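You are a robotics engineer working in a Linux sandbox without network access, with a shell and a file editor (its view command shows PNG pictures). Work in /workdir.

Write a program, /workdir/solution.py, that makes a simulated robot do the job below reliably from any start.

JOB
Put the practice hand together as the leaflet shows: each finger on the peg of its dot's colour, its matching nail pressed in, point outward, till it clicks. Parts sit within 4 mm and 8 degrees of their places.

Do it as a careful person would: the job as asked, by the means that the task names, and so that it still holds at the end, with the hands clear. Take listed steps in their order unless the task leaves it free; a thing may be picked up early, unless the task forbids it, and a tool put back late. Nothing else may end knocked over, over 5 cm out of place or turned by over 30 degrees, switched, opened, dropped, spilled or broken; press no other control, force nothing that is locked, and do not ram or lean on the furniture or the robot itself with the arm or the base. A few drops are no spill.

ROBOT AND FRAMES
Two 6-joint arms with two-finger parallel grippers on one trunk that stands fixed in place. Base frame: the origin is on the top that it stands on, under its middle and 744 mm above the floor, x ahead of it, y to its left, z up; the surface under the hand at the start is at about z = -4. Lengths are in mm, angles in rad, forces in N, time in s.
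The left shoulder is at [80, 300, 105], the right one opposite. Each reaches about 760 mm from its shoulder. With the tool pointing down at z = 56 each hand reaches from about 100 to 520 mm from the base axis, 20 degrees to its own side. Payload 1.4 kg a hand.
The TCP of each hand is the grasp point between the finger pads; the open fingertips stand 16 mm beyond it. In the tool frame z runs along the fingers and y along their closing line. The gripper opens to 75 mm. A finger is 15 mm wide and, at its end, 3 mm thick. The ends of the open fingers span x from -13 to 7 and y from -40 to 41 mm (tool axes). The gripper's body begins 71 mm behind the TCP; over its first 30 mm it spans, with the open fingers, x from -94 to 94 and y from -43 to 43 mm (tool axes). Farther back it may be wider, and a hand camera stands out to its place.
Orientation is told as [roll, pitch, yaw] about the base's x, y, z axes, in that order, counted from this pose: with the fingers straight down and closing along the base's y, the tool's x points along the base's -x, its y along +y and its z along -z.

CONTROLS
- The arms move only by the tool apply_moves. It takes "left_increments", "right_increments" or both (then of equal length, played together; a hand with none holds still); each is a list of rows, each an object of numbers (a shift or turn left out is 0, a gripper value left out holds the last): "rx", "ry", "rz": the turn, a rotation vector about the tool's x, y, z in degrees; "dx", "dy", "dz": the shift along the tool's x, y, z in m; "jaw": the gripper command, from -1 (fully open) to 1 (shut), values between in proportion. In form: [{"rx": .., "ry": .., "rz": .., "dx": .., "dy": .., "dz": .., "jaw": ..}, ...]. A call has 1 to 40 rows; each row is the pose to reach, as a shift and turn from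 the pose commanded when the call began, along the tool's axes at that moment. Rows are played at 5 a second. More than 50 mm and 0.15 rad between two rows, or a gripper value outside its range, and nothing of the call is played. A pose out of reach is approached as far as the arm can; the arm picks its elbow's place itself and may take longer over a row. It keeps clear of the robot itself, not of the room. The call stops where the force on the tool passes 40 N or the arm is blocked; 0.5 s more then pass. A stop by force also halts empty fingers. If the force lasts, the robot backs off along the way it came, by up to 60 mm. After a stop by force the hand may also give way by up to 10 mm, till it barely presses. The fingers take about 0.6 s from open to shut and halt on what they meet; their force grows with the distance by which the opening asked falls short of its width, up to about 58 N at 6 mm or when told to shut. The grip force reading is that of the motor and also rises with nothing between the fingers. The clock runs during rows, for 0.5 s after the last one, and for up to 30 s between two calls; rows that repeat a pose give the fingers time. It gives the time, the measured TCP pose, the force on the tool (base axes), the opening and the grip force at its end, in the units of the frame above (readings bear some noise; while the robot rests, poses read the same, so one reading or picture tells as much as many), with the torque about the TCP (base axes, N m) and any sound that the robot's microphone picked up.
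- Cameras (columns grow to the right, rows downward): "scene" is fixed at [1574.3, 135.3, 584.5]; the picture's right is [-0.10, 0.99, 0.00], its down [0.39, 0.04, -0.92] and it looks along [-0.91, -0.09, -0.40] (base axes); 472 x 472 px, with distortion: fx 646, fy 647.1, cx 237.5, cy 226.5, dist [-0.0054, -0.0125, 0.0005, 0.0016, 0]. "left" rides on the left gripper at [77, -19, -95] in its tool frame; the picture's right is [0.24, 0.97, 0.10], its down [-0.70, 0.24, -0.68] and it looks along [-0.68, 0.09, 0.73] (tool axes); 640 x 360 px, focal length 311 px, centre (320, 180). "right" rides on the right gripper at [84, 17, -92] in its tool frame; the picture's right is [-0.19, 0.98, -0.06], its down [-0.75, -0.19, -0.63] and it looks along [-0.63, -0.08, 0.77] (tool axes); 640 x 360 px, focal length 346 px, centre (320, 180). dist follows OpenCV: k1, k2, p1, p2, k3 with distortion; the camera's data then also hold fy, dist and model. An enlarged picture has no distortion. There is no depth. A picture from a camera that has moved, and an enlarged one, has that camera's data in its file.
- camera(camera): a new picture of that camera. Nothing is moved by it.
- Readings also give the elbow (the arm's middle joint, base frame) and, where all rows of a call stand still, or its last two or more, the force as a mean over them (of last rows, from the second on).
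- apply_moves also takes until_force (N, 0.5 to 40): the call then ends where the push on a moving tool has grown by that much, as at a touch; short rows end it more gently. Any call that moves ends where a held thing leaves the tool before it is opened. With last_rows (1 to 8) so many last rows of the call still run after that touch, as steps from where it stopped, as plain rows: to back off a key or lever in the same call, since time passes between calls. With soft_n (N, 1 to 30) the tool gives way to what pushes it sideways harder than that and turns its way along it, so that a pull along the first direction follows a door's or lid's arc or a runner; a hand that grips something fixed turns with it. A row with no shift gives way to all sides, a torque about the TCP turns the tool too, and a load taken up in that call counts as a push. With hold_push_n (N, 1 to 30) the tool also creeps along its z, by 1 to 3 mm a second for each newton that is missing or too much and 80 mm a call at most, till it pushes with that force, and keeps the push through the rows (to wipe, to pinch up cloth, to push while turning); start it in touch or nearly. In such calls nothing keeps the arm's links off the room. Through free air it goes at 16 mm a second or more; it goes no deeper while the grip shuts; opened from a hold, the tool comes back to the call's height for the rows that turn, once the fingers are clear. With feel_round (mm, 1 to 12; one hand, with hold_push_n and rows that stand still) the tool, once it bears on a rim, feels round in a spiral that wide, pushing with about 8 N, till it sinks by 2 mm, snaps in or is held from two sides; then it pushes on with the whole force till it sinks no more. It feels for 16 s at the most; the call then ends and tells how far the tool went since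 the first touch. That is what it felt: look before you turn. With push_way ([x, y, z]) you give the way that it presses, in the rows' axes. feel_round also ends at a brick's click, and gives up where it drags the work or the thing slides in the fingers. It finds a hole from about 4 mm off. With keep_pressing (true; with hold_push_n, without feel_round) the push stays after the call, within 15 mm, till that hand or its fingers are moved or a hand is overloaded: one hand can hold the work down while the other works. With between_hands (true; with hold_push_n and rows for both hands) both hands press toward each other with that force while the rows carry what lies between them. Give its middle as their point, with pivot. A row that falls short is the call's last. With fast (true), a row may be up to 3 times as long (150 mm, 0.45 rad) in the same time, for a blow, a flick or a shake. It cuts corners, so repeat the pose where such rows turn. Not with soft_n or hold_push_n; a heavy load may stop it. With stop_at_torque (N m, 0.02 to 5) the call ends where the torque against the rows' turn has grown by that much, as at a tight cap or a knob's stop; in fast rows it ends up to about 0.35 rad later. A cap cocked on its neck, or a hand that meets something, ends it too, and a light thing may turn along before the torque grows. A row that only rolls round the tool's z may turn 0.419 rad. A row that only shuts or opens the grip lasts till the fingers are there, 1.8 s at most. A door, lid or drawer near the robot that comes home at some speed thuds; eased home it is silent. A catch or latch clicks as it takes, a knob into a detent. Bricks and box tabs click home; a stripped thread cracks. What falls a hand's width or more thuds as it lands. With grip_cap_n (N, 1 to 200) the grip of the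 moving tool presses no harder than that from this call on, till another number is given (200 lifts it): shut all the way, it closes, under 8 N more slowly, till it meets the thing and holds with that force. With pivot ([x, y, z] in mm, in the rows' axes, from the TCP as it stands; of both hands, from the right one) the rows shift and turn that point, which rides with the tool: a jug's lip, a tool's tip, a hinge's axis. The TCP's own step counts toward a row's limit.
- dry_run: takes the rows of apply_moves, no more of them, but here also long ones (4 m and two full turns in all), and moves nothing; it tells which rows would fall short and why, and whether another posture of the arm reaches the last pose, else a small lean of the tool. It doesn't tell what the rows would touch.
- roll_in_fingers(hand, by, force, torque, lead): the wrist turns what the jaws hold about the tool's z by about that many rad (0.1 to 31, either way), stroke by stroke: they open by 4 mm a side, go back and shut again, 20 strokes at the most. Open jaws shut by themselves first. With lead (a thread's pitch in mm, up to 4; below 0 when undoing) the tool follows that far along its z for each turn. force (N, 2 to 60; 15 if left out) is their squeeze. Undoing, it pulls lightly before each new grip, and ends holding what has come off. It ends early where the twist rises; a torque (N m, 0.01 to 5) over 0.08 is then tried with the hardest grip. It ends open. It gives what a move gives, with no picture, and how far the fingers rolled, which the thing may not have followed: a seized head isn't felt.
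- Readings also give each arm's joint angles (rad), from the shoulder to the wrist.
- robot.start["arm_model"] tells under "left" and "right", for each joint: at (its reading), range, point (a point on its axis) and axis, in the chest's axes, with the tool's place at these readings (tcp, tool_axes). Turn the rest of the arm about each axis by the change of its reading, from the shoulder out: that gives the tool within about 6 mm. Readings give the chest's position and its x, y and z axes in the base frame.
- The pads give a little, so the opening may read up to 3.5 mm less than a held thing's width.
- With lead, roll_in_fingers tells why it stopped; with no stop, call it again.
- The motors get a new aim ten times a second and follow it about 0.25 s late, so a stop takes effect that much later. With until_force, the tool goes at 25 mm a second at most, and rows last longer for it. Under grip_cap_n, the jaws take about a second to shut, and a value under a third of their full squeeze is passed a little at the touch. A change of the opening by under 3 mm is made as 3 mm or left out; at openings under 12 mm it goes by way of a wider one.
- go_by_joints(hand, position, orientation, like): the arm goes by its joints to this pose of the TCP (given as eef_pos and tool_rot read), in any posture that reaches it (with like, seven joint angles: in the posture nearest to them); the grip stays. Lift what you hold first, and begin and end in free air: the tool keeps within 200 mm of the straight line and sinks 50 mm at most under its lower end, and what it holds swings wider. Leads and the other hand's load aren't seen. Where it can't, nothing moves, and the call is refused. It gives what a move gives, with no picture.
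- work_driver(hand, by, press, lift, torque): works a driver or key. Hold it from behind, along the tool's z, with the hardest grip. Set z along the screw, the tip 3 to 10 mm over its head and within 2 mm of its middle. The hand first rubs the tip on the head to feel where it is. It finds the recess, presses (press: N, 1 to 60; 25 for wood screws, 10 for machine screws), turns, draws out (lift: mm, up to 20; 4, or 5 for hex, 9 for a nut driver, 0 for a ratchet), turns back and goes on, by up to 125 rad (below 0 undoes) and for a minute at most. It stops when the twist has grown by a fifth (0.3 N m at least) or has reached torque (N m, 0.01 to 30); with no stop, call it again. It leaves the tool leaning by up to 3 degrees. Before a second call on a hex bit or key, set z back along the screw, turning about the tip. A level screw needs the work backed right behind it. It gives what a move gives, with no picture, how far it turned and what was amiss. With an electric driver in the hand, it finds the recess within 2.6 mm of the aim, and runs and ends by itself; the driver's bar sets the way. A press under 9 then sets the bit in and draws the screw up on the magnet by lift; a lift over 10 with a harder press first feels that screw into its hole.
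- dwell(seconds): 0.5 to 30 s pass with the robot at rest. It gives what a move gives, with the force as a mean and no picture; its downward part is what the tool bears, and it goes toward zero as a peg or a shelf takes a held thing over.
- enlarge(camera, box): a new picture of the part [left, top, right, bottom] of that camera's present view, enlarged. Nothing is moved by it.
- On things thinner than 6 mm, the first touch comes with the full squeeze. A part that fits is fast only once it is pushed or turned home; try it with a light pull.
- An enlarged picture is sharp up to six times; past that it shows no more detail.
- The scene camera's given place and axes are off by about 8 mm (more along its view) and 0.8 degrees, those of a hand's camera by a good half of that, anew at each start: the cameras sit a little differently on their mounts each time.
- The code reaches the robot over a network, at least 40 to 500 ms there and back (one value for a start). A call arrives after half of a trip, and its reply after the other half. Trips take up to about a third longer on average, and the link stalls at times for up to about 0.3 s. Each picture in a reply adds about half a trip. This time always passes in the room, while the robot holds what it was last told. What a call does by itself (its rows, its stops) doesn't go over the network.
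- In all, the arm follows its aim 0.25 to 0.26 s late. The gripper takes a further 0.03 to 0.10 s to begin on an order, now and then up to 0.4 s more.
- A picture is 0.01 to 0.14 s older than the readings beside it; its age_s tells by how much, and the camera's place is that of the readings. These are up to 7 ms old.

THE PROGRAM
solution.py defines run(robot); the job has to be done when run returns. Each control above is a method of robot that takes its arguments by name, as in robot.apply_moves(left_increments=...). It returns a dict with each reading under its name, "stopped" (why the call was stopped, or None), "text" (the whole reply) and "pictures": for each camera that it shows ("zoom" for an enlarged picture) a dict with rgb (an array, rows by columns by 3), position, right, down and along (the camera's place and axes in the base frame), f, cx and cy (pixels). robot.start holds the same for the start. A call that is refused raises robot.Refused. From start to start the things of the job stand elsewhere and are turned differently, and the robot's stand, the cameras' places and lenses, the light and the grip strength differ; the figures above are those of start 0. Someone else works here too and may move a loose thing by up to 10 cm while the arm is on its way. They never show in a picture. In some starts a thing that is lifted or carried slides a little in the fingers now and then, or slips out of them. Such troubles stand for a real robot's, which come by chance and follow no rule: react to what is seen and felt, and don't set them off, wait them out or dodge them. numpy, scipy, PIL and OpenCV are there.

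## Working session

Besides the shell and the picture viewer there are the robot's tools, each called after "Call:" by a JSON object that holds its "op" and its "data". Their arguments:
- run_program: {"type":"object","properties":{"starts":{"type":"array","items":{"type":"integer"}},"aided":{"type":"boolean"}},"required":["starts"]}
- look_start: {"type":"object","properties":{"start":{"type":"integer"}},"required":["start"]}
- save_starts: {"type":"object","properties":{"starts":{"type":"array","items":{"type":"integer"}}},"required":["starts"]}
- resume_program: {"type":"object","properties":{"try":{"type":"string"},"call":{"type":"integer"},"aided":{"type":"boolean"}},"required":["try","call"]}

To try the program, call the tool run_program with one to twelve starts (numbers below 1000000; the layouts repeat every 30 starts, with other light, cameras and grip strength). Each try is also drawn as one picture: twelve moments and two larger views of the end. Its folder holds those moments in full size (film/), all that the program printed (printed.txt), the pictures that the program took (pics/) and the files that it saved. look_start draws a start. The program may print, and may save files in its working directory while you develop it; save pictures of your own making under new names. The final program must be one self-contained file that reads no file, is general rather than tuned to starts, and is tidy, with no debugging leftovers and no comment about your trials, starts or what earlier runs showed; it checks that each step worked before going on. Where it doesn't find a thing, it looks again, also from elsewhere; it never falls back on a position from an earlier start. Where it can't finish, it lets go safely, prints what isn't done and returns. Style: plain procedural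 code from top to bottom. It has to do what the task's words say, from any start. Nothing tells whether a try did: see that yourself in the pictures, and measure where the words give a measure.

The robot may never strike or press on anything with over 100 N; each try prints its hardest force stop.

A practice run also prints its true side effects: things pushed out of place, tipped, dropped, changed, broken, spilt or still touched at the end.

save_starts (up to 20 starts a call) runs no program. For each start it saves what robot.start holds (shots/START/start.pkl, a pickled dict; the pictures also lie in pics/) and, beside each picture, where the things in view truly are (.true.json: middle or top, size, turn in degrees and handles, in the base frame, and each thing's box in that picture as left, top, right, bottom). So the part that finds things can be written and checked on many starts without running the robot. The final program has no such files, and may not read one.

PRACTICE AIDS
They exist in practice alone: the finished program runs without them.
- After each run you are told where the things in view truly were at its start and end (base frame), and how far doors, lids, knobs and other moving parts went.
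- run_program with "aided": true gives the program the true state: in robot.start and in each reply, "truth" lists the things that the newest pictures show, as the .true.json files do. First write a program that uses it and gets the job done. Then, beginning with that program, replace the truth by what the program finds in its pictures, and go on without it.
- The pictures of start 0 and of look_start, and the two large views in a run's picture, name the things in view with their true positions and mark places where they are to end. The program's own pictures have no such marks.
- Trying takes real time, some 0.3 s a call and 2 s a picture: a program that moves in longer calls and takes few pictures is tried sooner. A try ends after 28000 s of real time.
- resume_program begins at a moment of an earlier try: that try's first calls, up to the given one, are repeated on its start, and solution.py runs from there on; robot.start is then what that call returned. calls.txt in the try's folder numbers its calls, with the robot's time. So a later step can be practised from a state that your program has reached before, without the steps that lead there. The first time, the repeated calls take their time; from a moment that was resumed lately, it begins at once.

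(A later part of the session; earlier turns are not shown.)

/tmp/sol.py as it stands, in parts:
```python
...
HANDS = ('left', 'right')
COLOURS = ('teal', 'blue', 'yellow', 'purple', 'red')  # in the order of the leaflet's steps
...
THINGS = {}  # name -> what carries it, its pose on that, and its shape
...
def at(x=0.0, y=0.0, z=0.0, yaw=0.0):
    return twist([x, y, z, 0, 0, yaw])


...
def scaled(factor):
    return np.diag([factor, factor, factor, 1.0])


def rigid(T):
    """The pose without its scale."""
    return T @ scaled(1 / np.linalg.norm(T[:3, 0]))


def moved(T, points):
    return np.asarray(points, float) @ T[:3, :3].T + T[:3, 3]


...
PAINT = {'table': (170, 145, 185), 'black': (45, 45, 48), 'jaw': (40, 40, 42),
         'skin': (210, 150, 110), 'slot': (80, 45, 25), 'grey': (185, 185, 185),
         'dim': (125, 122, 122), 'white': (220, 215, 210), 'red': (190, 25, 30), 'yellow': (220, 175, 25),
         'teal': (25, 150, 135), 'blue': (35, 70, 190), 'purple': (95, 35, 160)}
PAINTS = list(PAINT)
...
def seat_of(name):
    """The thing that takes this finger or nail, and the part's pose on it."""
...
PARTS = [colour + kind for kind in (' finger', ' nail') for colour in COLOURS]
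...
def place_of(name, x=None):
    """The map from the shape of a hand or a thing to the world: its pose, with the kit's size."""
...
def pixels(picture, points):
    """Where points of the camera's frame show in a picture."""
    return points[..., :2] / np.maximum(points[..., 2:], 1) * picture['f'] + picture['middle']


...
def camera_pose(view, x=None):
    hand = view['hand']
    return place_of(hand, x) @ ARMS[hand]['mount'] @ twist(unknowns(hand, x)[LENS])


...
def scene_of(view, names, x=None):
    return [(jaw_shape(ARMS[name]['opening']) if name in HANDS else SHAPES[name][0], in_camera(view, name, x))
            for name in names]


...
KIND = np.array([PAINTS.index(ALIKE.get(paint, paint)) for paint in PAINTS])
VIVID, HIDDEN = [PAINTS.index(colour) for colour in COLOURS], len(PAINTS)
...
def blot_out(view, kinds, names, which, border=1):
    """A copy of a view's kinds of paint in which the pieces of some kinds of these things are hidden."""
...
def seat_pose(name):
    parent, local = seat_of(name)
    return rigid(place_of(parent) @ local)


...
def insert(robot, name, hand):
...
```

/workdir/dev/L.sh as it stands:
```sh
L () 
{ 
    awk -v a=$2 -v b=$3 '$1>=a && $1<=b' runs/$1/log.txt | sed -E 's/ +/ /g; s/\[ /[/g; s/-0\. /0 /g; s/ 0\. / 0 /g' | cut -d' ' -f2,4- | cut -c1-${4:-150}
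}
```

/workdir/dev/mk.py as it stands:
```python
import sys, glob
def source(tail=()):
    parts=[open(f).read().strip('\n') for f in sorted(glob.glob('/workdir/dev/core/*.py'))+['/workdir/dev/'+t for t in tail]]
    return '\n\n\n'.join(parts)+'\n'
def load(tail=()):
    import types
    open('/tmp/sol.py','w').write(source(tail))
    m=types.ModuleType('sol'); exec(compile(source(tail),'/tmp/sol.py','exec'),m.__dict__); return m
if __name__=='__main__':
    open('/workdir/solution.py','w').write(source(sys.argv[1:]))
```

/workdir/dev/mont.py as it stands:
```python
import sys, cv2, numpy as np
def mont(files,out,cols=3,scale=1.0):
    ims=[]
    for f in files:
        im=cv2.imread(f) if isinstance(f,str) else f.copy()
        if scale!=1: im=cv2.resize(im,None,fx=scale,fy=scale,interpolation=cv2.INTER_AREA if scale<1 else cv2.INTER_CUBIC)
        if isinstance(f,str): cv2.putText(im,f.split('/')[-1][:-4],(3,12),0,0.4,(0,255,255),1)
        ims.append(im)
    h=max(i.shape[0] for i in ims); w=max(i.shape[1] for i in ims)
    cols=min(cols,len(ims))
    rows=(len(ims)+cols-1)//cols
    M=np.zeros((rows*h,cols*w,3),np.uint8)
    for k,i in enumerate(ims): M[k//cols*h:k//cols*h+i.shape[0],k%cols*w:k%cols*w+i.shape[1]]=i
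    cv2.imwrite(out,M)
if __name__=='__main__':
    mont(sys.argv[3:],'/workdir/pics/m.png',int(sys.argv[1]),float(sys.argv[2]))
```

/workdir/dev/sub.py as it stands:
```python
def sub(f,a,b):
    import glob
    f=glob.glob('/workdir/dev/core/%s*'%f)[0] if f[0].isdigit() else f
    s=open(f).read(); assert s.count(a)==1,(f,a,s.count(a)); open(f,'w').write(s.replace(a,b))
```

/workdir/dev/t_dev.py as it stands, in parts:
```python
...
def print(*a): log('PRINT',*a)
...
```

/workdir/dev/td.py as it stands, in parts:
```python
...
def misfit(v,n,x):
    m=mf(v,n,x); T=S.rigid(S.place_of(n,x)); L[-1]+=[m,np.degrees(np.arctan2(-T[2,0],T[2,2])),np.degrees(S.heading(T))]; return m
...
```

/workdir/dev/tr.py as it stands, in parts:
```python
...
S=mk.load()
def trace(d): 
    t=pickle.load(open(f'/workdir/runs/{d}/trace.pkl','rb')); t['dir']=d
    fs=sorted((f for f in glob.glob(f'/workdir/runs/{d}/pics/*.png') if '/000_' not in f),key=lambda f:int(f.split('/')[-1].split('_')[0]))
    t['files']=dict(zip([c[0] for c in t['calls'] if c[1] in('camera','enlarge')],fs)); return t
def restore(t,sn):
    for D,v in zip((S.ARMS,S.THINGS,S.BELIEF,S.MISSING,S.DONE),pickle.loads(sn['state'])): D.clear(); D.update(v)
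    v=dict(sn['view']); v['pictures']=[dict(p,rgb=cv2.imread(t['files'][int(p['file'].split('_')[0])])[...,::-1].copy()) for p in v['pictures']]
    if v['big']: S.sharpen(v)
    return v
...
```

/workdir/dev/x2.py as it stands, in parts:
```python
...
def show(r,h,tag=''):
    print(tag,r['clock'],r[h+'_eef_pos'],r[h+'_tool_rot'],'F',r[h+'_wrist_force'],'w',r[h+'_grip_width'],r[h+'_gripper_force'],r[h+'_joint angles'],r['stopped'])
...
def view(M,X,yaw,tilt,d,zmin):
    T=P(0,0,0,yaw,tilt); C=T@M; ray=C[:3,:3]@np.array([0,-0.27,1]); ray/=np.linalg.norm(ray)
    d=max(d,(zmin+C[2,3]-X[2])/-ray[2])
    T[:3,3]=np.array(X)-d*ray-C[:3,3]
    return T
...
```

```bash
cd /workdir/dev; python3 - <<'E'
from sub import sub
sub('20',"'slot': (80, 45, 25)","'slot': (80, 41, 27)")
sub('45',"""VIVID, HIDDEN = [PAINTS.index(colour) for colour in COLOURS], len(PAINTS)
""","""VIVID, HIDDEN = [PAINTS.index(colour) for colour in COLOURS], len(PAINTS)
DULL = [PAINTS.index(paint) for paint in ('table', 'black', 'jaw', 'grey', 'dim', 'white')]
""")
sub('45','''def kinds_seen(view):
    """The kind of paint that each pixel shows, in the light that the table tells. The jaws hide some."""
''','''def nearest_tone(tone, known):
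    return np.argmax(tone @ known.T - (known ** 2).sum(1) / 2, axis=-1)


def kinds_seen(view):
    """The kind of paint that each pixel shows, in the light that the table tells. The jaws hide some.

    Colours are told by their hue, which holds in shade too, and dull paints also by their brightness.
    """
''')
sub('45',"* 0.85 + 55)","* 0.8 + 62)")
sub('45',"""    kinds = np.r_[KIND, VIVID][np.argmax(tone @ known.T - (known ** 2).sum(1) / 2, axis=2)].astype(np.uint8)
    return blot_out(view, kinds, HANDS, KIND)
""","""    kinds = np.r_[KIND, VIVID][nearest_tone(tone[..., :2], known[:, :2])]
    kinds = np.where(np.isin(kinds, DULL), KIND[DULL][nearest_tone(tone, known[DULL])], kinds)
    return blot_out(view, kinds.astype(np.uint8), HANDS, KIND)
""")
sub('45','''    """How far a part's colour shows where it should not, or fails to show. Another part's colour counts most."""
    picture, bodies = view['pictures'][0], scene_of(view, dict.fromkeys([name, *HANDS, *THINGS]), x)
''','''    """How much of a part shows the wrong colour. One that has tumbled over must not be hidden either."""
    picture, bodies = view['pictures'][0], scene_of(view, dict.fromkeys([name, *THINGS]), x)
''')
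sub('45','''    own = (owner == 0) & (seen != HIDDEN)
    return wrong[own].sum() / max(own.sum(), 1)
''','''    wrong[seen == HIDDEN] = 4 * (rigid(place_of(name, x))[2, 2] < 0.8)
    return wrong[owner == 0].sum() / max(((owner == 0) & (seen != HIDDEN)).sum(), 1)
''')
sub('45','''        wrong = misfit(view, name, x) if name in PARTS else 0
        another = name.endswith('finger') and parent not in HANDS and wrong > 0.3
''','''        wrong = misfit(view, name, x) if name in PARTS and parent not in HANDS else 0
        another = name.endswith('finger') and wrong > 0.3
''')
sub('45','''        places.insert(0, (seat_of(name)[0], seat_pose(name) @ scaled(size), [.5, .5, 3, .03, .03, .03]))
''','''        places[:0] = [(seat_of(name)[0], seat_pose(name) @ at(z=z) @ scaled(size), [.5, .5, 2, tilt, tilt / 2, .03])
                      for z, tilt in ((0, .04), (3, .15))]
''')
E
cat tl.py; cat td.py | head -40; ls ../runs | tail -25
```

```text
import glob,re,sys,numpy as np
np.set_printoptions(precision=1,suppress=True,linewidth=200)
V=lambda l:[np.array(x.split(),float) for x in re.findall(r'\[([-\d. ]+)\]',l)]
R=[]
for f in sorted(sum((glob.glob(f'/workdir/runs/{b}_*/log.txt') for b in sys.argv[1:]),[])):
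    L=open(f).read().split('\n'); step=''
    for a,l in zip(L,L[1:]):
        if 'STEP' in l: step=l
        if ' press 0 ' in l and 'insert' in step and 'lower' in a:
            R.append((f.split('/')[3],'nail' in step,int(a.split()[4]),np.hypot(*V(a)[0][:2]),np.hypot(*V(l)[0][:2]),float(l.split()[4]),V(l)[-1][:2],V(a)[-1],l.split()[0]))
for k in range(5):
    e=np.array([r[3:5] for r in R if r[2]==k]).reshape(-1,2)
    if len(e): print(k,len(e),'before',np.percentile(e[:,0],[50,90]),'at press',np.percentile(e[:,1],[50,75,90,100]))
for r in R:
    if r[4]>1.3 or r[0]=='021_start51' and r[1]: print(r[0],r[8],'fn'[r[1]],r[2],'%.1f %.1f h%.1f'%r[3:6],r[6],r[7])
# finder on the drop tests
import tr,sys,time,re,numpy as np,cv2,viz,os
from mont import mont
S=tr.S; ims=[]
d6=lambda T:S.untwist(T)*[1,1,1,57.3,57.3,57.3]
mf,ft=S.misfit,S.fit; L=[]
def fit(*a): r=ft(*a); L.append([list(r[2].values())[0] if r[2] else 0]); return r
def misfit(v,n,x):
    m=mf(v,n,x); T=S.rigid(S.place_of(n,x)); L[-1]+=[m,np.degrees(np.arctan2(-T[2,0],T[2,2])),np.degrees(S.heading(T))]; return m
for d in sys.argv[1:]:
    t=tr.trace(d); log=open(f'/workdir/runs/{d}/log.txt').read().split('\n')
    for i,l in enumerate(log):
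        if 'DROPPED' not in l: continue
        w=l.split(); n=int(w[0]); name=w[3]+' '+w[4]; tt=eval(next(x for x in log[i:] if 'TRUTH' in x).split('TRUTH')[1])
        if os.environ.get('ONLY') and str(n) not in os.environ['ONLY'].split(): continue
        v=tr.restore(t,tr.snap(t,n)); S.fit=ft; S.measure(v,['board','holder']); S.MISSING.clear(); S.MISSING[name]=1
        for o in list(S.THINGS):
            if o!=name and any('DROPPED '+o in x for x in log[:i]): del S.THINGS[o]
        S.fit,S.misfit=fit,misfit; L.clear(); t0=time.time(); r=S.find(v,name); T=S.rigid(S.place_of(name)); L.sort(key=lambda a:a[1]-a[0])
        U=[]
        for a in L:
            if not any(abs((a[2]-b[2]+180)%360-180)<20 and abs((a[3]-b[3]+180)%360-180)<20 for b in U): U.append(a)
        print(n,name[:2]+w[4][0],'T',tt['tilt'],int(tt['yaw']),int(r),(S.moved(T,S.middle_of(name))[:2]-tt['centre'][:2]).round(),'%.0fs'%(time.time()-t0),' | '.join('%d-%d r%d y%d'%(a[0]*100,a[1]*100,a[2],a[3]) for a in U[:3]))
        u=S.pixels(v['pictures'][0],S.moved(np.linalg.inv(S.camera_pose(v)),np.array(tt['centre'])+[0,0,7])); k=110 if 'nail' in name else 220
        ims.append(cv2.resize(cv2.getRectSubPix(viz.overlay(S,v,[name]),(2*k,2*k),tuple(map(float,u))),(220,220),interpolation=cv2.INTER_AREA))
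mont(ims,'/workdir/pics/m%s.png'%d[-2:],7)
019_start8
019_start9
020_start0
020_start27
020_start3
021_start30
021_start33
021_start37
021_start40
021_start43
021_start46
021_start49
021_start51
021_start55
021_start57
022_start60
022_start63
022_start67
022_start70
022_start73
022_start76
022_start79
022_start81
022_start83
022_start87
```

```bash
cd /workdir/dev; export OMP_NUM_THREADS=1; grep -l DROPPED ../runs/*/log.txt; (python3 ts.py 022_start60 022_start63 022_start67 022_start70 022_start73 021_start30 021_start33 021_start37 021_start40 021_start43 > /tmp/a.txt 2>&1 & sleep 1; python3 ts.py 022_start76 022_start79 022_start81 022_start83 022_start87 021_start46 021_start49 021_start51 021_start55 021_start57 > /tmp/b.txt 2>&1; wait); cat /tmp/a.txt /tmp/b.txt | cut -c1-130
```

```text
../runs/018_start13/log.txt
../runs/018_start22/log.txt
60 l:BHbypr l:bpr r:By r:typr l:Btbpr l:BHtbypr r:BHtbypr r:BH l:B l:B r:Ltbp r:By r:Bt l:BLtbpr l:B [] 38s [[-0.0, 5.0, 2.0], [1.
63 l:BHtbpr l:y r:BHty r:Ltbypr r:BHLty r:BLt l:BLtr l:BH(30)tbpr [] 19s [[2.0, 4.0, -6.0], [-2.0, -1.0, -5.0]]
67 l:BHL l:Bypr r:BHLpr r:H(34)Ly l:BL l:BHr r:BHLpr r:BHLbypr l:BLbypr l: r:BHL r:B l:By l:BHLbyp r:L r:BHLbypr r:BHbypr r:BLp l:
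70 l:B(58)Lr l:tbpr r:B(59)tbpr r:B(57)Hty r:B(58)HLy r:B(59)Lty l:B(58)HLpr l:Htp [] 21s [[3.0, 2.0, 5.0], [0.0, -3.0, 7.0]]
73 l:BLtbp l:BLtbr r:BH(26)Ltbypr r:BHLbypr r:BHbpr l:BLtbpr l:BHbpr [] 20s [[1.0, 5.0, 5.0], [-2.0, -1.0, -3.0]]
30 l:BHtypr l:BH r:BHtbypr r:HLby l:BHyr l:BHLbyr r:BLtbypr r:BHL l:B l:B r:BLby r:L l:Br l:BHtbypr r:Ltbypr r:BLy r:By r:BHy l:BH
33 l:BHtb l: r:BHtbyp r:HLr r:BHtbypr r:BHLtbp r:BHbr l:BHtbypr l:Btbyr [] 19s [[3.0, -1.0, 7.0], [7.0, -1.0, -8.0]]
37 l:BLb l:BLtbpr r:BLp r:H l:BLbpr r:BHLp r:BHbp l:BHr l:BLpr ['yellow finger'] 21s [[-0.0, -4.0, 0.0], [-2.0, 3.0, 0.0]]
40 l:BLtypr l:tbpr r:BLtbpr r:BHLy r:BLty r:BLy l:BHLtpr l:BLtbr [] 22s [[-0.0, -2.0, 2.0], [1.0, -1.0, 2.0]]
43 l:BLtbpr l:Lbyr r:BLtbpr r:Hp r:BHLtp r:BHLp l:BLtbpr l:BLp [] 20s [[-3.0, -1.0, 2.0], [0.0, 1.0, -1.0]]
76 l:Btbr l:Lbp r:Btbypr r:Btr r:Btypr l:BHtbr l:BHb [] 18s [[-5.0, -5.0, -14.0], [3.0, -2.0, -6.0]]
79 l!:BHLyr l:Btbypr r:BHLb r:BHL r:BHL l:BLtr l:BLr [] 17s [[3.0, 5.0, -7.0], [-2.0, -2.0, 1.0]]
81 l:BHypr l:Ltbyp r:BHtbypr r:BL r:BL l:BLtp l:Bp [] 17s [[4.0, -2.0, 2.0], [-1.0, -3.0, -14.0]]
83 l:HLpr l:Bpr r:BHLpr r:HL l:BHL l:BH r:BHL r:BHLpr l:L l:Bty r:BHL r: l:BL l:BHLpr r:BHL r:BLtpr r:BLtpr r:BLpr l:BLtpr l:BHtyp
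87 l:BHLr l:tbypr r:BHpr r:BHLtby l:BHtbypr l:BHLtbypr r:BLtbypr r:BHtbypr l:Bpr l: r:BLbyr r:BL l:Btypr r:BHLtypr r:By l:BHtbyr l
46 l:BLtbr l:Lr r:Btbypr r:BHLr l:BLtbyp l:BLtbr r:BHLtr r:Bby l:Btbyp l:byp r:BHL r:BHLr r:Btb l:BHLtyr l:BHtb [] 36s [[2.0, -0.0
49 l:BHLtr l:Ltypr r:BHLtbyp r:Lp l:BLtbypr l:BHLbr r:BHLp r:BHtbyr l:BLtbypr l:Btbypr r:BHL r:BH l:BLtbyp l:BHLtyr r:BHL r:BHLtby
51 l:BLp l:tbpr r:BLtpr r:H r:BHL r:BHL l:BHLpr l:BHLyr [] 19s [[1.0, 3.0, 9.0], [-0.0, 0.0, -2.0]]
55 l:BHLbr l:tbyp r:BHLtbyr r:BHLbr r:BHLbr l:BLtbyr l:BLtb [] 21s [[3.0, -0.0, -2.0], [5.0, -4.0, 2.0]]
57 l:Hty l:Hpr r:Bpr r:BHtbyr l:BHtypr l:BH r:BHtbyr r:BH l:tp l: r:Bbyr r:BL r:BHLp r:B l:BHLr l:BLr [] 41s [[-1.0, -1.0, -5.0], 
```

```bash
cd /workdir/dev; export OMP_NUM_THREADS=1; cat /tmp/a.txt /tmp/b.txt | grep -E "^(67|83|30|87|57)" | sed -E 's/ \[\[.*//' | cut -c1-3,120-300; grep -E "find.*yellow finger|STEP" ../runs/021_start37/log.txt | head -12 | cut -c1-150;  (python3 td.py 018_start13 > /tmp/a.txt 2>&1 & sleep 1; python3 td.py 018_start22 > /tmp/b.txt 2>&1; wait); cat /tmp/a.txt /tmp/b.txt | cut -c1-130
```

```text
67 pr r:BLp l:BLbypr l:Bp ['teal finger'] 48s
30  r:BHy l:BH l:BH [] 46s
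83 tpr l:BHtyp ['blue finger'] 42s
87  l:BHtbyr l:BHLr [] 40s
57 
  27   18.8   find l yellow finger False yef:29 
  38   26.8   find l yellow finger False yef:29 
  50   43.1   find r yellow finger False yef:16 
  61   52.6   find r yellow finger False yef:21 
  73   66.8   find l yellow finger True yef:2 (None, array([344., 265.,  -0.,   0.,   0.,  18.]))
  86   82.5   find r yellow finger False yef:17 
  98   96.3   find r yellow finger False yef:7 
 113  119.3   find l yellow finger False yef:11 
 125  133.4   find l yellow finger False yef:12 
 125  133.4 STEP pick teal finger left [  0.  -14.7   5. ] p0 r0 k0 r None
 130  146.9 STEP look_for teal finger 0
 142  151.1   find l yellow finger True yef:18 (None, array([445., 260.,  -0.,   0.,   0.,  61.]))
167 ten T 180 127 1 [-4. -3.] 2s 100-23 r-179 y-53 | 98-48 r0 y-54 | 48-24 r83 y-55
179 ten T 180 127 1 [-3. -2.] 2s 94-37 r0 y-51 | 82-34 r-30 y-53 | 98-61 r177 y-53
208 bln T 180 139 1 [-4. -3.] 2s 98-29 r-179 y-41 | 98-53 r0 y-41 | 96-52 r20 y-41
219 bln T 180 139 1 [-3. -3.] 2s 98-24 r179 y-41 | 97-49 r0 y-41 | 72-48 r37 y-44
247 yen T 90 -69 0 [-84.  23.] 2s 57-28 r96 y-138 | 49-28 r85 y43 | 47-31 r-83 y-139
258 yen T 90 -69 1 [-1. -2.] 2s 73-33 r95 y-137 | 54-39 r-84 y-139 | 39-44 r87 y42
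286 pun T 44 145 1 [-2. -7.] 2s 45-53 r-3 y145 | 32-63 r0 y-35 | 59-149 r43 y-26
298 pun T 44 145 1 [-5. -4.] 2s 100-3 r-42 y145 | 86-5 r41 y146 | 52-7 r-60 y-29
326 ren T 180 -72 1 [-5. -3.] 2s 100-14 r-174 y107 | 100-33 r26 y108 | 100-34 r0 y104
337 ren T 180 -72 1 [-5. -3.] 2s 97-12 r-175 y108 | 97-31 r-4 y107 | 97-31 r19 y108
367 tef T 0 160 1 [-4. -4.] 2s 98-3 r0 y159 | 51-22 r0 y-18 | 98-148 r179 y159
379 tef T 0 160 1 [-4. -4.] 1s 98-3 r0 y159 | 99-11 r179 y159 | 65-13 r-91 y156
408 blf T 0 -174 1 [-4. -6.] 3s 100-1 r0 y-174 | 39-3 r-178 y-15 | 52-21 r179 y155
420 blf T 0 -174 0 [ -40. -105.] 2s 65-26 r-177 y156 | 63-28 r90 y161 | 38-14 r-179 y-16
449 yef T 0 136 1 [-3. -5.] 2s 96-2 r0 y135 | 86-21 r-179 y135 | 86-32 r-176 y-173
461 yef T 0 136 1 [-3. -4.] 3s 99-3 r0 y135 | 78-2 r177 y157 | 91-36 r-176 y-173
490 puf T 74 -102 1 [-5. -4.] 2s 96-0 r-75 y-92 | 63-7 r-147 y-88 | 46-10 r98 y-84
501 puf T 74 -102 1 [-4. -4.] 3s 98-0 r-74 y-92 | 62-6 r-147 y-89 | 57-10 r93 y-84
530 ref T 0 -71 1 [-5. -3.] 3s 96-3 r0 y-70 | 86-19 r179 y-71 | 76-21 r117 y-68
542 ref T 0 -71 1 [-5. -3.] 3s 96-4 r0 y-70 | 98-16 r-179 y-72 | 77-17 r111 y-67
154 ten T 180 86 1 [-9.  2.] 2s 91-62 r179 y-93 | 94-86 r-32 y-94 | 0-0 r0 y12
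165 ten T 180 86 1 [-8.  2.] 2s 83-76 r179 y-93 | 0-0 r0 y12 | 38-53 r89 y-96
197 bln T 180 -55 1 [-7.  2.] 2s 93-14 r179 y124 | 92-37 r-22 y123 | 92-37 r19 y125
208 bln T 180 -55 1 [-7.  2.] 2s 90-18 r179 y124 | 76-40 r0 y126 | 73-45 r36 y128
236 yen T 39 5 1 [-9.  1.] 2s 100-6 r-39 y5 | 75-8 r37 y5 | 44-18 r-40 y176
247 yen T 39 5 1 [-8.  0.] 2s 100-5 r-39 y5 | 76-6 r65 y6 | 40-18 r40 y-176
281 pun T 180 -23 1 [-8.  2.] 2s 82-51 r-177 y156 | 85-83 r0 y160 | 0-0 r0 y-18
293 pun T 180 -23 0 [91. 10.] 0s 0-0 r0 y-18
321 ren T 15 -37 1 [-9.  1.] 2s 100-7 r-6 y-37 | 65-28 r167 y-39 | 38-16 r-42 y-42
332 ren T 15 -37 1 [-9.  1.] 2s 100-1 r0 y-37 | 48-6 r-31 y137 | 36-11 r3 y140
363 tef T 90 31 1 [-8.  0.] 2s 100-1 r91 y-59 | 60-0 r176 y-61 | 55-1 r-89 y-63
374 tef T 90 31 1 [-8.  1.] 2s 98-1 r91 y-59 | 66-0 r178 y-61 | 54-1 r-87 y-63
402 blf T 90 65 1 [-7.  3.] 1s 97-2 r-86 y154 | 65-0 r173 y157 | 50-0 r178 y-26
414 blf T 90 65 1 [-7.  3.] 1s 83-1 r-86 y154 | 73-0 r173 y157 | 40-2 r90 y-14
443 yef T 0 104 1 [-8.  3.] 2s 99-2 r0 y104 | 82-23 r-178 y104 | 58-25 r-90 y100
454 yef T 0 104 1 [-8.  1.] 2s 98-2 r0 y104 | 70-0 r-173 y156 | 91-22 r179 y104
483 puf T 0 -10 1 [-8.  1.] 2s 99-2 r0 y-10 | 53-44 r90 y158 | 42-33 r0 y167
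495 puf T 0 -10 1 [-8.  1.] 3s 98-2 r0 y-10 | 100-22 r-179 y-10 | 27-1 r90 y123
524 ref T 0 -4 1 [-8.  1.] 2s 98-1 r0 y-4 | 98-20 r-179 y-3 | 44-23 r-89 y165
535 ref T 0 -4 1 [-8.  1.] 3s 97-1 r0 y-4 | 99-19 r-179 y-3 | 80-20 r-114 y-6
```

```bash
cd /workdir/dev; cat > tk2.py <<'E'
# crops with kinds: tk2.py RUN:n:x:y:width ...
import sys,cv2,numpy as np
from tr import *
ims=[]; pal=np.array(list(S.PAINT.values())+[(0,0,0)],np.uint8)
for a in sys.argv[1:]:
    d,n,x,y,w=a.split(':'); t=trace(d); n=int(n)
    sn=[s for s in t['snaps'] if s['n']==n and s['kind']!='plan' and s['view']['big']][0]; v=restore(t,sn); p=v['pictures'][0]
    c=S.moved(np.linalg.inv(S.camera_pose(v)),np.r_[float(x),float(y),10]); uv=S.pixels(p,c); z=280/(float(w)*p['f']/c[2])
    M=np.c_[z*np.eye(2),140-z*uv]
    ims+=[np.vstack([cv2.warpAffine(i,M,(280,280),flags=cv2.INTER_NEAREST) for i in (p['rgb'],pal[v['kinds']])])]
cv2.imwrite('/workdir/pics/m.png',np.hstack(ims)[...,::-1])
E
grep -A3 -E "^ *(179|420) .*DROPPED" ../runs/018_start13/log.txt | grep TRUTH | cut -c1-200; grep -A3 -E "^ *(165|293) .*DROPPED" ../runs/018_start22/log.txt | grep TRUTH | cut -c1-200
```

```text
 179  194.7 TRUTH {'name': 'teal false nail', 'centre': [271.0, 29.0, -2.0], 'size': [16.0, 31.0, 10.0], 'yaw': 127.0, 'tilt': 180, 'foot_top_z': [-6.0, 3.0], 'n': 179}
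 420  459.6 TRUTH {'name': 'practice ring finger', 'centre': [366.0, 153.0, 4.0], 'size': [18.0, 89.0, 20.0], 'yaw': -174.0, 'tilt': 0, 'foot_top_z': [-6.0, 14.0], 'n': 420}
 165  141.1 TRUTH {'name': 'teal false nail', 'centre': [88.0, 24.0, -3.0], 'size': [14.0, 29.0, 9.0], 'yaw': 86.0, 'tilt': 180, 'foot_top_z': [-7.0, 2.0], 'n': 165}
 293  240.2 TRUTH {'name': 'purple false nail', 'centre': [243.0, -102.0, -3.0], 'size': [13.0, 29.0, 9.0], 'yaw': -23.0, 'tilt': 180, 'foot_top_z': [-7.0, 2.0], 'n': 283}
```

```bash
cd /workdir/dev; python3 tk2.py 021_start37:73:350:240:140 018_start13:179:268:27:50 018_start13:420:362:150:140 018_start22:165:80:26:50 018_start22:281:235:-100:50
```

```text
(no output)
```

View /workdir/pics/m.png

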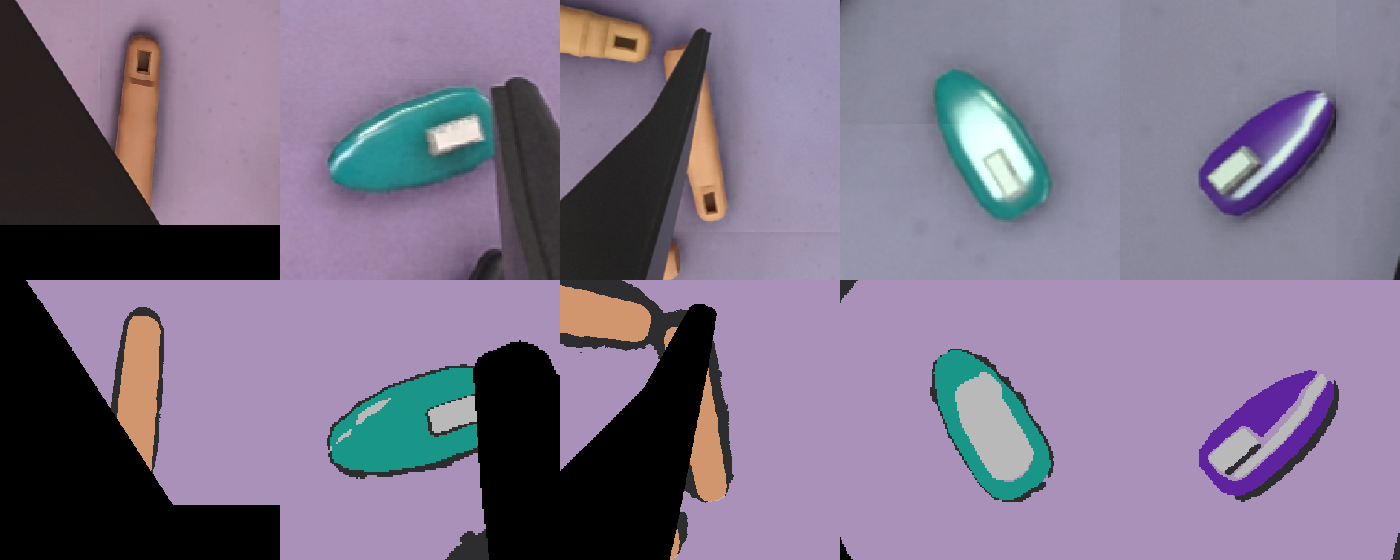

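```bash
cd /workdir/dev; python3 - <<'E'
from sub import sub
sub('45',"""    wrong[seen == HIDDEN] = 4 * (rigid(place_of(name, x))[2, 2] < 0.8)
""","""    wrong[seen == HIDDEN] = 4 * (name.endswith('finger') and rigid(place_of(name, x))[2, 2] < 0.8)
""")
sub('45',"One that has tumbled over must not be hidden either.","A finger that has rolled over has to show whole.")
E
cat > /tmp/lag.py <<'E'
import pickle,glob,numpy as np,re
np.set_printoptions(precision=1,suppress=True,linewidth=200)
A=[];
for f in sorted(glob.glob('/workdir/runs/022_*/trace.pkl')):
    t=pickle.load(open(f,'rb')); log=open(f.replace('trace.pkl','log.txt')).read().split('\n')
    pressn={int(l.split()[0]) for l in log if ' press ' in l}
    for n,k,kw,r in t['calls']:
        if k=='apply_moves' and 'cmd' in r and n not in pressn:
            rows=kw.get('left_increments') or kw.get('right_increments')
            if 'jaw' in rows[0]: continue
            A.append((f.split('/')[3],n,(r['cmd']-r['q'])*1000))
X=np.array([a[2] for a in A if '67' not in a[0]])
print(np.percentile(abs(X),[50,90,99,100],axis=0))
for a in A:
    if abs(a[2]).max()>26 and '67' not in a[0]: print(a)
print([ (a[1],int(abs(a[2]).max())) for a in A if '67' in a[0] and abs(a[2]).max()>26][:12])
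E
python3 /tmp/lag.py
```

```text
[[  2.    4.8   5.    4.5   2.6   2.4]
 [  5.2  10.6  14.3  11.7   6.8   6.5]
 [  9.3  26.8  43.4  40.7  14.7  11.3]
 [ 26.   56.9 111.3  55.5  29.9  16.7]]
('022_start60', 84, array([  3.5,  15.5, -30.2,  18.1,   2.7,  -4. ]))
('022_start60', 195, array([   0. ,   56.9, -111.3,   53.2,    9.2,   -6.9]))
('022_start60', 198, array([  4.4,  31.4, -57.6,  34.7,   1.1,  -6.1]))
('022_start60', 199, array([  4.1,  16.1, -30.5,  20.9,   1.5,  -4.3]))
('022_start60', 245, array([ -5.6,  19.5, -31.7,  17. ,   8.1,  -1.7]))
('022_start60', 267, array([ -3.3,  56.2, -79.7,  36.5,  -8.9,   3. ]))
('022_start60', 278, array([  2.4,  26.5, -34.8,  10.1,  -6.4,  -7.1]))
('022_start60', 335, array([  2. ,  31.5, -61.8,  32.2,   5.7,  -6.4]))
('022_start63', 118, array([  1.4,  27.6, -49.7,  29.7,  -0.7,  -1. ]))
('022_start63', 328, array([ -4.7, -23.5,  29.2, -20.3,  -0.3,   5.6]))
('022_start63', 329, array([ -3.7, -22.5,  30.9, -23.3,  -1. ,  -0.9]))
('022_start63', 330, array([ -4.1, -19.4,  26.5, -20.4,  -1.5,   0.7]))
('022_start63', 367, array([ -0.8, -13.2,  31.7, -18.6,  -1.2,  -0.5]))
('022_start70', 495, array([  1.8,  29. ,  21.5, -41. ,   1. ,   3.5]))
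('022_start70', 496, array([ -0.9,  38.6,  28.3, -55.5,   8.1,   4.2]))
('022_start70', 497, array([  0.5,  46.6,  26.6, -47.3,  12.2,   3.4]))
('022_start70', 498, array([ -0.9,  46.7,  28.9, -48.1,  17.2,   2.6]))
('022_start70', 499, array([ -1.4,  44.5,  31.5, -51.1,  21.3,   1.9]))
('022_start70', 1021, array([ -1.1,  18.9, -28.8,  18.9,   1.2,   1.4]))
('022_start73', 439, array([  2.4, -13.7,  -9.1,  29.2,  18.9,  -0.8]))
('022_start79', 486, array([ -2.4,  22.2,  16.1, -26.7,   5.7,  -0.8]))
('022_start79', 487, array([  0.9,  26. ,  18.2, -30.9,   0.2,  -0.6]))
('022_start79', 488, array([  2.5,  29.7,  20.7, -32.9,  -2.3,  -0.5]))
('022_start79', 650, array([ -2.7, -44.5,  79.6, -39. ,   2.9,   5.1]))
('022_start79', 663, array([ -0.6,  19. , -34.9,  22.3,  -0.2,   0.2]))
('022_start83', 104, array([ -0.7,  -1.5,   5.5, -26.7,   2.7, -13.4]))
('022_start83', 151, array([ -2.5,  15.9, -26.5,   8.4,  -9.2,   7.1]))
('022_start83', 518, array([  1.2,  -4.8, -41.8,  29.3,  -0.3,  -1.2]))
('022_start83', 534, array([  0.3,  -5.7, -26.5,  20.5,   0.9,   0.4]))
('022_start83', 549, array([ -1.3,  15.4,  28.2, -28. ,  -0.3,  -1.8]))
('022_start83', 564, array([  6.4,  11.2,  30.9, -33.2,  -3.5,   0.2]))
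('022_start83', 565, array([ -1.9,  -6.9, -39.1,  34.7,   0.2,  -0.2]))
('022_start83', 580, array([ -0.8,  25.2,  15.4, -28.4,  -2.7,  -5.9]))
('022_start83', 581, array([  1.1,  -8.6, -34.6,  30.2,   0.3,   3.5]))
('022_start83', 610, array([ -1.6,  15.6,  29.4, -27. ,   4.4,  -2.7]))
('022_start83', 611, array([ -1.9,  20. ,  32.8, -32.5,   5.3,  -3.5]))
('022_start83', 612, array([ -2.1,  24.5,  32.8, -34.2,   6.2,  -4.3]))
('022_start83', 617, array([ 14.6, -26.5,  51.6, -26.8, -26.1,  -1.7]))
('022_start83', 632, array([-1.5, 32.1, -6.8, -2.3,  9. , -5. ]))
('022_start83', 635, array([ 0.3, 26.7,  4.7, -8.9,  9.7, -5.7]))
('022_start83', 637, array([ -0.5,  29.4,   6.1, -11.9,  10.1,  -4.1]))
('022_start83', 641, array([ -0.2,  26.8,  18.3, -21.5,   8.4,  -0.4]))
('022_start83', 642, array([ -0. ,  30.1,  31.7, -36.8,   7.3,   1.6]))
('022_start83', 643, array([  0.1,  30.7,  39.6, -42.1,   6.3,   3.6]))
('022_start83', 644, array([  0.2,  30.7,  39.6, -42.1,   5.2,   5.6]))
('022_start83', 645, array([  0.7,  35.5,  30.8, -33.9,   4. ,   7.9]))
('022_start83', 646, array([  0.6,  33.3,  34.5, -38. ,   3. ,   6.1]))
('022_start83', 647, array([ -1. ,   4. ,  43. , -35.7,  -0.5,   2.2]))
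('022_start83', 651, array([ -1.1,  15.7,  41.8, -38.9,   5.9,   0.9]))
('022_start83', 654, array([ -2.1,  19.4,  38.4, -33.7,   6.8,   4.8]))
('022_start83', 655, array([ -3.1,  20.3,  42. , -39.2,   3. ,   6.5]))
('022_start83', 656, array([ -2.2,  25.6,  26.4, -27.5,   2.4,   8.7]))
('022_start83', 659, array([ -4.4,  24. ,  36.1, -39.1,   2.7,   8.7]))
('022_start83', 660, array([ -5.5,  24. ,  32.3, -34.4,   2.6,   9.4]))
('022_start83', 661, array([ -5.8,  26.8,  41.5, -43.2,   1.1,   6. ]))
('022_start83', 662, array([ -5.5,  29.4,  38.9, -41.1,  -1.3,   2.7]))
('022_start83', 663, array([ -6.3,  30.6,  37. , -38.7,  -1.7,   0.8]))
('022_start83', 664, array([ -5.9,  29.1,  38.1, -40.1,  -4. ,  -2.4]))
('022_start83', 665, array([ -6.3,  30.9,  36.1, -38.2,  -4.5,  -4.7]))
('022_start83', 667, array([ -1.1,  -0.8,  48.3, -38.1,  -0.3,   5. ]))
('022_start83', 669, array([ 23. , -34.8,  81.7, -48.4, -29.9,   2.5]))
('022_start83', 793, array([  8.8,  20. ,  29.9, -34.4, -16.9,  -7. ]))
('022_start83', 796, array([  6.8,  23.1,  23.2, -29.4, -15.8,  -8.5]))
('022_start83', 797, array([  5.7,  23.5,  23.8, -31.8, -15.8,  -1.3]))
('022_start83', 798, array([  4.3,  22.2,  28.8, -38.7, -17.5,  -1.5]))
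('022_start83', 801, array([  3.1,  25.4,  20.6, -34.4, -16.2,   0.5]))
('022_start83', 802, array([  3.5,  26.4,  21.3, -33.9, -18. ,   2.7]))
('022_start83', 803, array([  4.1,  25.2,  22. , -34.8, -19.6,   3.9]))
('022_start83', 804, array([  1.3,  24.6,  22. , -30.2, -15. ,   3.5]))
('022_start83', 809, array([ -0.1,   0.4,  61.9, -39.2,  -4.8,  -2.7]))
('022_start83', 814, array([  1.5, -14.2,  72.2, -54.1,  -8.3,   0.2]))
('022_start83', 815, array([  0.4,  -8.1,  64.5, -51.4,  -8.4,   1.1]))
('022_start83', 818, array([  2.1,  -2.6,  51.4, -46.1,  -7.8,  -0.4]))
('022_start83', 819, array([  1.4,   0.4,  53.6, -45.4,  -8.5,   0.5]))
('022_start83', 820, array([  0.7,   7.1,  40.9, -36.2,  -9. ,   1.4]))
('022_start83', 821, array([  1. ,   7.3,  52.1, -47.3,  -8.2,  -0.6]))
('022_start83', 822, array([  1.2,  10.3,  50.3, -44.3,  -8.1,   0.2]))
('022_start83', 823, array([  1.5,  14.5,  39.6, -37.2,  -7.7,   0.1]))
('022_start83', 824, array([  0.8,  16.7,  38.5, -34.7,  -7.4,   1. ]))
('022_start83', 831, array([  0.2,   5. ,  54.3, -38.2,  -5.7,   1.8]))
('022_start83', 836, array([  0.4,   7. ,  24.5, -31.2, -11.8,   5.6]))
('022_start83', 839, array([ -1.9,  11.2,  23.5, -29.9,  -9.9,   3. ]))
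('022_start83', 840, array([ -0.7,  16.2,  27.9, -33.1, -16.2,   2.4]))
('022_start83', 841, array([  1.1,  18.5,  27.7, -37.1, -17.9,   1.3]))
('022_start83', 844, array([ -1.3,  20.4,  28.7, -34.8, -17.2,   1.2]))
('022_start83', 845, array([ -2.5,  23.9,  20.1, -33.5, -14.9,   1.3]))
('022_start83', 846, array([ -2.7,  20.7,  27.8, -35.3, -15.2,   0.2]))
('022_start83', 847, array([ -1.9,  20.3,  24.4, -33.1, -16.2,   0.3]))
('022_start83', 848, array([ -1.9,  21.1,  21.6, -30.1, -16.1,   0.3]))
('022_start83', 849, array([ -1.8,  21.4,  19.7, -30.1, -16.3,   0.2]))
('022_start83', 850, array([ -0.4,  18.4,  20.2, -32. , -17.4,  -1.2]))
('022_start83', 852, array([ -1.3,   6.6,  24.7, -27.2,  -5.1,   0.3]))
('022_start83', 855, array([ -0.9,   0.8,  45.8, -38.1,  -7.3,   1.4]))
('022_start83', 860, array([  3.7,  13.8,  50. , -44.4,  -9.9,   1.8]))
('022_start83', 861, array([  1.7,  15.6,  47.3, -43.4,  -7.5,   3.2]))
('022_start83', 864, array([  1.8,  20.8,  36.4, -33.1,  -9.3,   3.3]))
('022_start83', 865, array([ -0.8,  16. ,  39.9, -41.1,  -9.2,   2.7]))
('022_start83', 866, array([ -0.8,  16.9,  44.7, -44.3,  -9.9,   2.9]))
('022_start83', 867, array([ -0.3,  17.5,  43.6, -43.5, -10.5,   1.9]))
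('022_start83', 868, array([ -0.6,  17.5,  45. , -44.9,  -8.4,   1.7]))
('022_start83', 869, array([ -0.9,  17.8,  44.7, -44.8,  -7.3,   1.5]))
('022_start83', 870, array([ -0.6,  16.5,  43.6, -42.2,  -6.3,   2.7]))
('022_start83', 877, array([  2.7,   2.1,  41.7, -38.9,  -4.9,   0.1]))
('022_start83', 882, array([ 26. , -36. ,  75.1, -51.8, -27.5,  -1.3]))
('022_start83', 958, array([ -2. ,   8.7, -31.8,  21.5,  -0.5,   0.1]))
('022_start87', 443, array([  1.3,  19.9, -35.2,  18.8,   0.3,   0.6]))
('022_start87', 525, array([ -2.8,  -6.8,  28.9, -16.3,  -0.5,  -4.5]))
('022_start87', 535, array([ -1. ,  -8.9,  28.9, -17.8,  -0.2,   0.9]))
('022_start87', 540, array([  0.1,  17.9, -29.9,  18.4,   0.2,  -0.4]))
('022_start87', 709, array([ -1.8, -13.2,  35.2, -21.1,  -2.8,  -7.3]))
[(56, 29), (116, 27), (997, 75), (1003, 94), (1006, 86), (1007, 94), (1008, 79), (1011, 72), (1012, 73), (1013, 70), (1014, 72), (1015, 72)]
```

```bash
cd /workdir; . dev/L.sh; grep -E "STEP|PRINT|TEXT" runs/022_start83/log.txt | awk '$1>=500' | sed -E 's/ +/ /g' | cut -c1-150 | head -40; L 022_start83 836 872 140 | grep -v measure
```

```text
 502 486.4 STEP pick red finger right [ -0.4 -13.7 11.5] p4 r18 k-39 r None
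 517 510.7 PRINT the right arm stopped: out of reach
 519 513.3 STEP pick red finger right [ -0.6 -21.4 11.4] p4 r18 k-39 r None
 533 539.8 PRINT the right arm stopped: out of reach
 535 542.3 STEP pick red finger right [ -0.4 -13.7 11.4] p4 r18 k-39 r None
 549 558.8 PRINT the right arm stopped: out of reach
 551 561.4 STEP pick red finger right [ -0.6 -21.4 11.4] p4 r18 k-39 r None
 564 578.0 PRINT the right arm stopped: out of reach
 566 580.5 STEP pick red finger right [ -0.4 -13.7 11.4] p4 r18 k-39 r None
 580 597.7 PRINT the right arm stopped: out of reach
 582 600.2 STEP pick red finger right [ -0.6 -21.4 11.5] p4 r18 k-39 r None
 594 617.0 PRINT the right arm stopped: out of reach
 596 619.6 STEP pick red finger right [ -0.4 -13.7 11.4] p4 r18 k-39 r None
 613 641.8 PRINT the jaws have missed the red finger
 614 644.0 STEP look_for red finger 0
 628 659.9 STEP pick red finger right [ -0.6 -21.4 11.5] p4 r18 k-39 r None
 646 695.5 PRINT something is in the way of the right hand
 647 697.6 STEP pick red finger right [ -0.4 -13.7 11.5] p4 r18 k-39 r None
 666 731.2 PRINT the jaws have missed the red finger
 667 733.4 STEP look_for red finger 0
 680 745.6 STEP pick red finger left [ -0.1 -35.9 3.8] p7 r-2 k-14 t None
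 696 775.7 STEP set_down red finger left [ -0.1 -39.5 2.3] p7 r0 k0 t [361. 302. 0. 0. 0. 177.]
 708 794.5 STEP pick red finger left [ 0. -13.6 4.2] p0 r0 k0 r None
 725 812.4 STEP insert red finger left [ 0.1 -13.6 2.4] p0 r0 k0 r
 747 839.0 STEP pick teal nail left [ 0. -2.4 5.9] p0 r0 k0 t holder
 763 855.7 STEP insert teal nail left [ 0.1 -2.5 6.1] p0 r0 k0 t
 784 874.6 TEXT ['heard: snap'] None
 790 881.2 STEP pick blue nail right [ 0. -2.4 5.9] p0 r0 k0 t holder
 808 900.8 STEP insert blue nail right [ 0.1 -3.9 5.6] p0 r0 k0 t
 828 921.2 TEXT ['heard: snap'] None
 834 929.5 STEP pick yellow nail right [ 0. -2.4 5.9] p0 r0 k0 t holder
 854 947.3 STEP insert yellow nail right [ 0.2 -3.9 4.6] p0 r1 k0 t
 874 966.4 TEXT ['heard: snap'] None
 880 974.0 STEP pick purple nail left [ 0.5 -2.4 4.4] p0 r10 k0 t holder
 899 997.2 STEP insert purple nail left [ 0.6 -2.6 4.2] p0 r13 k0 t
 922 1020.6 PRINT the purple nail is not home yet
 922 1020.6 STEP push_home purple nail left [0.17 0.01 1.11 0.01 0. 0.01]
 935 1034.7 TEXT ['heard: snap'] None
 940 1040.1 STEP pick red nail left [ 0. -2.4 5.9] p0 r0 k0 r holder
 960 1059.2 STEP insert red nail left [-0. -3.3 6.1] p0 r0 k0 r
841 lower 18.0 +0 [-1.3 -0.5 3.6] [-0.3 0.2 0.1] lag [1. 18. 28. -37. -18. 1.]
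850 lower 0.0 +4 [-1.6 -1.6 -0.9] [0.1 0.6 0 ] lag [0 18. 20. -32. -17. -1.]
854 STEP insert yellow nail right [0.2 -3.9 4.6] p0 r1 k0 t
861 lower 14.8 +0 [0.2 2.1 7.7] [-0.5 -0.3 0.1] lag [2. 16. 47. -43. -7. 3.]
870 lower 5.8 +4 [0.6 0.8 4.1] [0.1 -0.1 0.1] lag [-1. 16. 44. -42. -6. 3.]
871 press 0 4.8 [-0.4 0.1 4.8] [0.1 -0.1 0 ] F [0.1, -0.1, -0.1] 13.3 rel [-0.2 -0.4 4.8 0.1 -0.1 0.1]
872 press 4 0.9 [0.3 -0.3 0.9] [0.1 0 0.1] F [-0.4, -0.3, 3.7] 13.3 rel [0.3 0.2 0.9 0 -0.1 -0.1]
```

```bash
cd /workdir; cat > /tmp/x.py <<'E'
import pickle,numpy as np,sys
np.set_printoptions(precision=0,suppress=True,linewidth=200)
t=pickle.load(open('/workdir/runs/%s/trace.pkl'%sys.argv[1],'rb'))
for n,k,kw,r in t['calls']:
    if int(sys.argv[2])<=n<=int(sys.argv[3]) and k not in('camera','enlarge'):
        rows=kw.get('left_increments') or kw.get('right_increments') or []
        extra=[l[:150] for l in r['text'].split('\n') if l.strip() and not l.startswith(('left_','right_','clock','chest','head','stops so'))]
        print(n,k[:5],r.get('hand',' ')[0],len(rows),'jaw' if rows and 'jaw' in rows[0] else '',((r['cmd']-r['q'])*1000) if 'cmd' in r else '',np.array(r[r.get('hand','right')+'_wrist_force']),extra)
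E
python3 /tmp/x.py 022_start83 588 652
```

```text
588 apply r 1  [ 3.  7. -2.  1.  1. -1.] [0. 1. 1.] ["right joints allow a turn about the tool's z of: [1.396, 0.0]"]
589 apply r 1  [ 3.  9.  1. -2. -0. -2.] [1. 6. 1.] ["right joints allow a turn about the tool's z of: [1.396, 0.0]"]
592 apply r 1  [  2.  16. -15.   9.  -1.   2.] [1. 0. 1.] ["right joints allow a turn about the tool's z of: [0.175, 0.0]"]
593 apply r 1  [ 3. 12.  1. -5. -3. -2.] [0. 3. 0.] ["right joints allow a turn about the tool's z of: [0.0, 0.0]"]
594 apply r 1  [  2.  15.  17. -22.  -3.  -2.] [-1. -0.  3.] ["right hand out of reach, approached as far as the arm can: row 1 (row 1: the arm would meet the robot's body; short by 3.0 mm and 0.0 rad)", "right joints allow a turn about the tool's z of: [0.0, 0.0]"]
595 apply r 6  [ -1. -12. -19.  20.   0.   1.] [ 0. -3. -1.] ["right joints allow a turn about the tool's z of: [1.396, 0.0]"]
596 go_by   0   [-0. -1. -1.] []
597 apply r 2 jaw [ 0. -1.  1. -0.  0. -0.] [-0.  0. -0.] ["right joints allow a turn about the tool's z of: [1.396, 0.0]"]
598 apply r 2  [ -1. -12.   9.  -5.  -1.  -1.] [-0.  3.  0.] ["right joints allow a turn about the tool's z of: [1.396, -0.524]"]
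601 apply r 2  [ 1. -3.  4. -4. -2. -0.] [ 0.  2. -0.] ["right joints allow a turn about the tool's z of: [1.396, -0.524]"]
602 apply r 1  [ -1.  -6.  12. -11.  -3.  -1.] [0. 1. 0.] ["right joints allow a turn about the tool's z of: [1.396, -0.524]"]
603 apply r 1  [ -2.  -5.  13. -11.   0.  -1.] [1. 2. 0.] ["right joints allow a turn about the tool's z of: [1.396, -2.618]"]
606 apply r 1  [-0. -0. 11. -3.  2.  1.] [0. 7. 0.] ["right joints allow a turn about the tool's z of: [0.349, -0.349]"]
607 apply r 1  [-1.  0. 14. -9.  2.  0.] [ 0. -2.  2.] ["right joints allow a turn about the tool's z of: [0.0, -0.349]"]
608 apply r 1  [ -1.   6.  20. -15.   2.  -1.] [0. 2. 5.] ["right joints allow a turn about the tool's z of: [0.0, -0.349]"]
609 apply r 1  [ -1.  11.  25. -21.   3.  -2.] [0. 1. 4.] ["right joints allow a turn about the tool's z of: [0.0, -0.349]"]
610 apply r 1  [ -2.  16.  29. -27.   4.  -3.] [1. 1. 3.] ["right joints allow a turn about the tool's z of: [0.0, -0.349]"]
611 apply r 1  [ -2.  20.  33. -32.   5.  -3.] [0. 1. 4.] ["right joints allow a turn about the tool's z of: [0.0, -0.349]"]
612 apply r 1  [ -2.  24.  33. -34.   6.  -4.] [1. 1. 4.] ["right joints allow a turn about the tool's z of: [0.0, -0.349]"]
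613 apply r 2 jaw [ -7.  34.  35.   5. -26. -15.] [-1.  2.  3.] ["right joints allow a turn about the tool's z of: [0.0, -2.793]"]
614 apply r 8  [ -3.   5.  14. -12.   2.   1.] [-0. -0. -0.] ["right joints allow a turn about the tool's z of: [1.396, -2.793]"]
615 apply l 2 jaw [ 5.  4. -6. -3. -6. -1.] [ 0. -0. -0.] ["left joints allow a turn about the tool's z of: [2.094, -2.094]"]
616 apply   24   [2. 1. 4.] ["right joints allow a turn about the tool's z of: [2.094, -2.094]"]
617 apply r 3  [ 15. -26.  52. -27. -26.  -2.] [1. 1. 0.] ["right joints allow a turn about the tool's z of: [2.094, -2.094]"]
618 apply l 22  [ -3.   3.   9. -10.  -1.   3.] [0. 2. 1.] ["left joints allow a turn about the tool's z of: [1.92, -1.571]"]
629 apply r 2 jaw [ 21. -27.  53. -28. -30.  -4.] [0. 0. 1.] ["right joints allow a turn about the tool's z of: [2.094, -2.094]"]
630 apply l 24  [-1. -4. -6. -7.  7.  7.] [-0. -1. -2.] ["left joints allow a turn about the tool's z of: [2.094, -2.094]"]
631 apply   24   [-0. -1. -1.] ["right joints allow a turn about the tool's z of: [1.396, -2.793]"]
632 apply r 3  [-1. 32. -7. -2.  9. -5.] [1. 1. 1.] ["right joints allow a turn about the tool's z of: [1.222, -0.349]"]
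635 apply r 2  [ 0. 27.  5. -9. 10. -6.] [-0.  2.  1.] ["right joints allow a turn about the tool's z of: [1.222, -0.175]"]
636 apply r 2  [  0.  23.  15. -17.   9. -10.] [-0.  1.  1.] ["right joints allow a turn about the tool's z of: [1.222, -0.175]"]
637 apply r 1  [ -1.  29.   6. -12.  10.  -4.] [0. 0. 0.] ["right joints allow a turn about the tool's z of: [1.222, -0.175]"]
640 apply r 1  [ -0.  22.  18. -20.  11.  -3.] [0. 6. 1.] ["right joints allow a turn about the tool's z of: [0.175, -0.175]"]
641 apply r 1  [ -0.  27.  18. -22.   8.  -0.] [1. 3. 4.] ["right joints allow a turn about the tool's z of: [0.0, -0.175]"]
642 apply r 1  [ -0.  30.  32. -37.   7.   2.] [0. 1. 3.] ["right joints allow a turn about the tool's z of: [0.0, -0.175]"]
643 apply r 1  [  0.  31.  40. -42.   6.   4.] [2. 2. 4.] ["right joints allow a turn about the tool's z of: [0.0, -0.175]"]
644 apply r 1  [  0.  31.  40. -42.   5.   6.] [0. 2. 5.] ["right joints allow a turn about the tool's z of: [0.0, -0.175]"]
645 apply r 1  [  1.  36.  31. -34.   4.   8.] [2. 2. 4.] ["right joints allow a turn about the tool's z of: [0.0, -0.175]"]
646 apply r 1  [  1.  33.  35. -38.   3.   6.] [ 0. -2.  3.] ["right joints allow a turn about the tool's z of: [0.0, -0.175]"]
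647 apply r 8  [ -1.   4.  43. -36.  -0.   2.] [ 0. -5. -2.] ["right joints allow a turn about the tool's z of: [1.222, -0.175]"]
648 apply r 2 jaw [ -2.   5.  42. -34.   1.   4.] [ 1. -0. -1.] ["right joints allow a turn about the tool's z of: [1.222, -0.175]"]
649 apply   24   [2. 1. 5.] ["right joints allow a turn about the tool's z of: [2.094, -2.269]"]
650 apply   24   [-0.  0.  1.] ["right joints allow a turn about the tool's z of: [1.396, -2.793]"]
651 apply r 6  [ -1.  16.  42. -39.   6.   1.] [ 0. -3. -0.] ["right joints allow a turn about the tool's z of: [1.222, -2.793]"]
```

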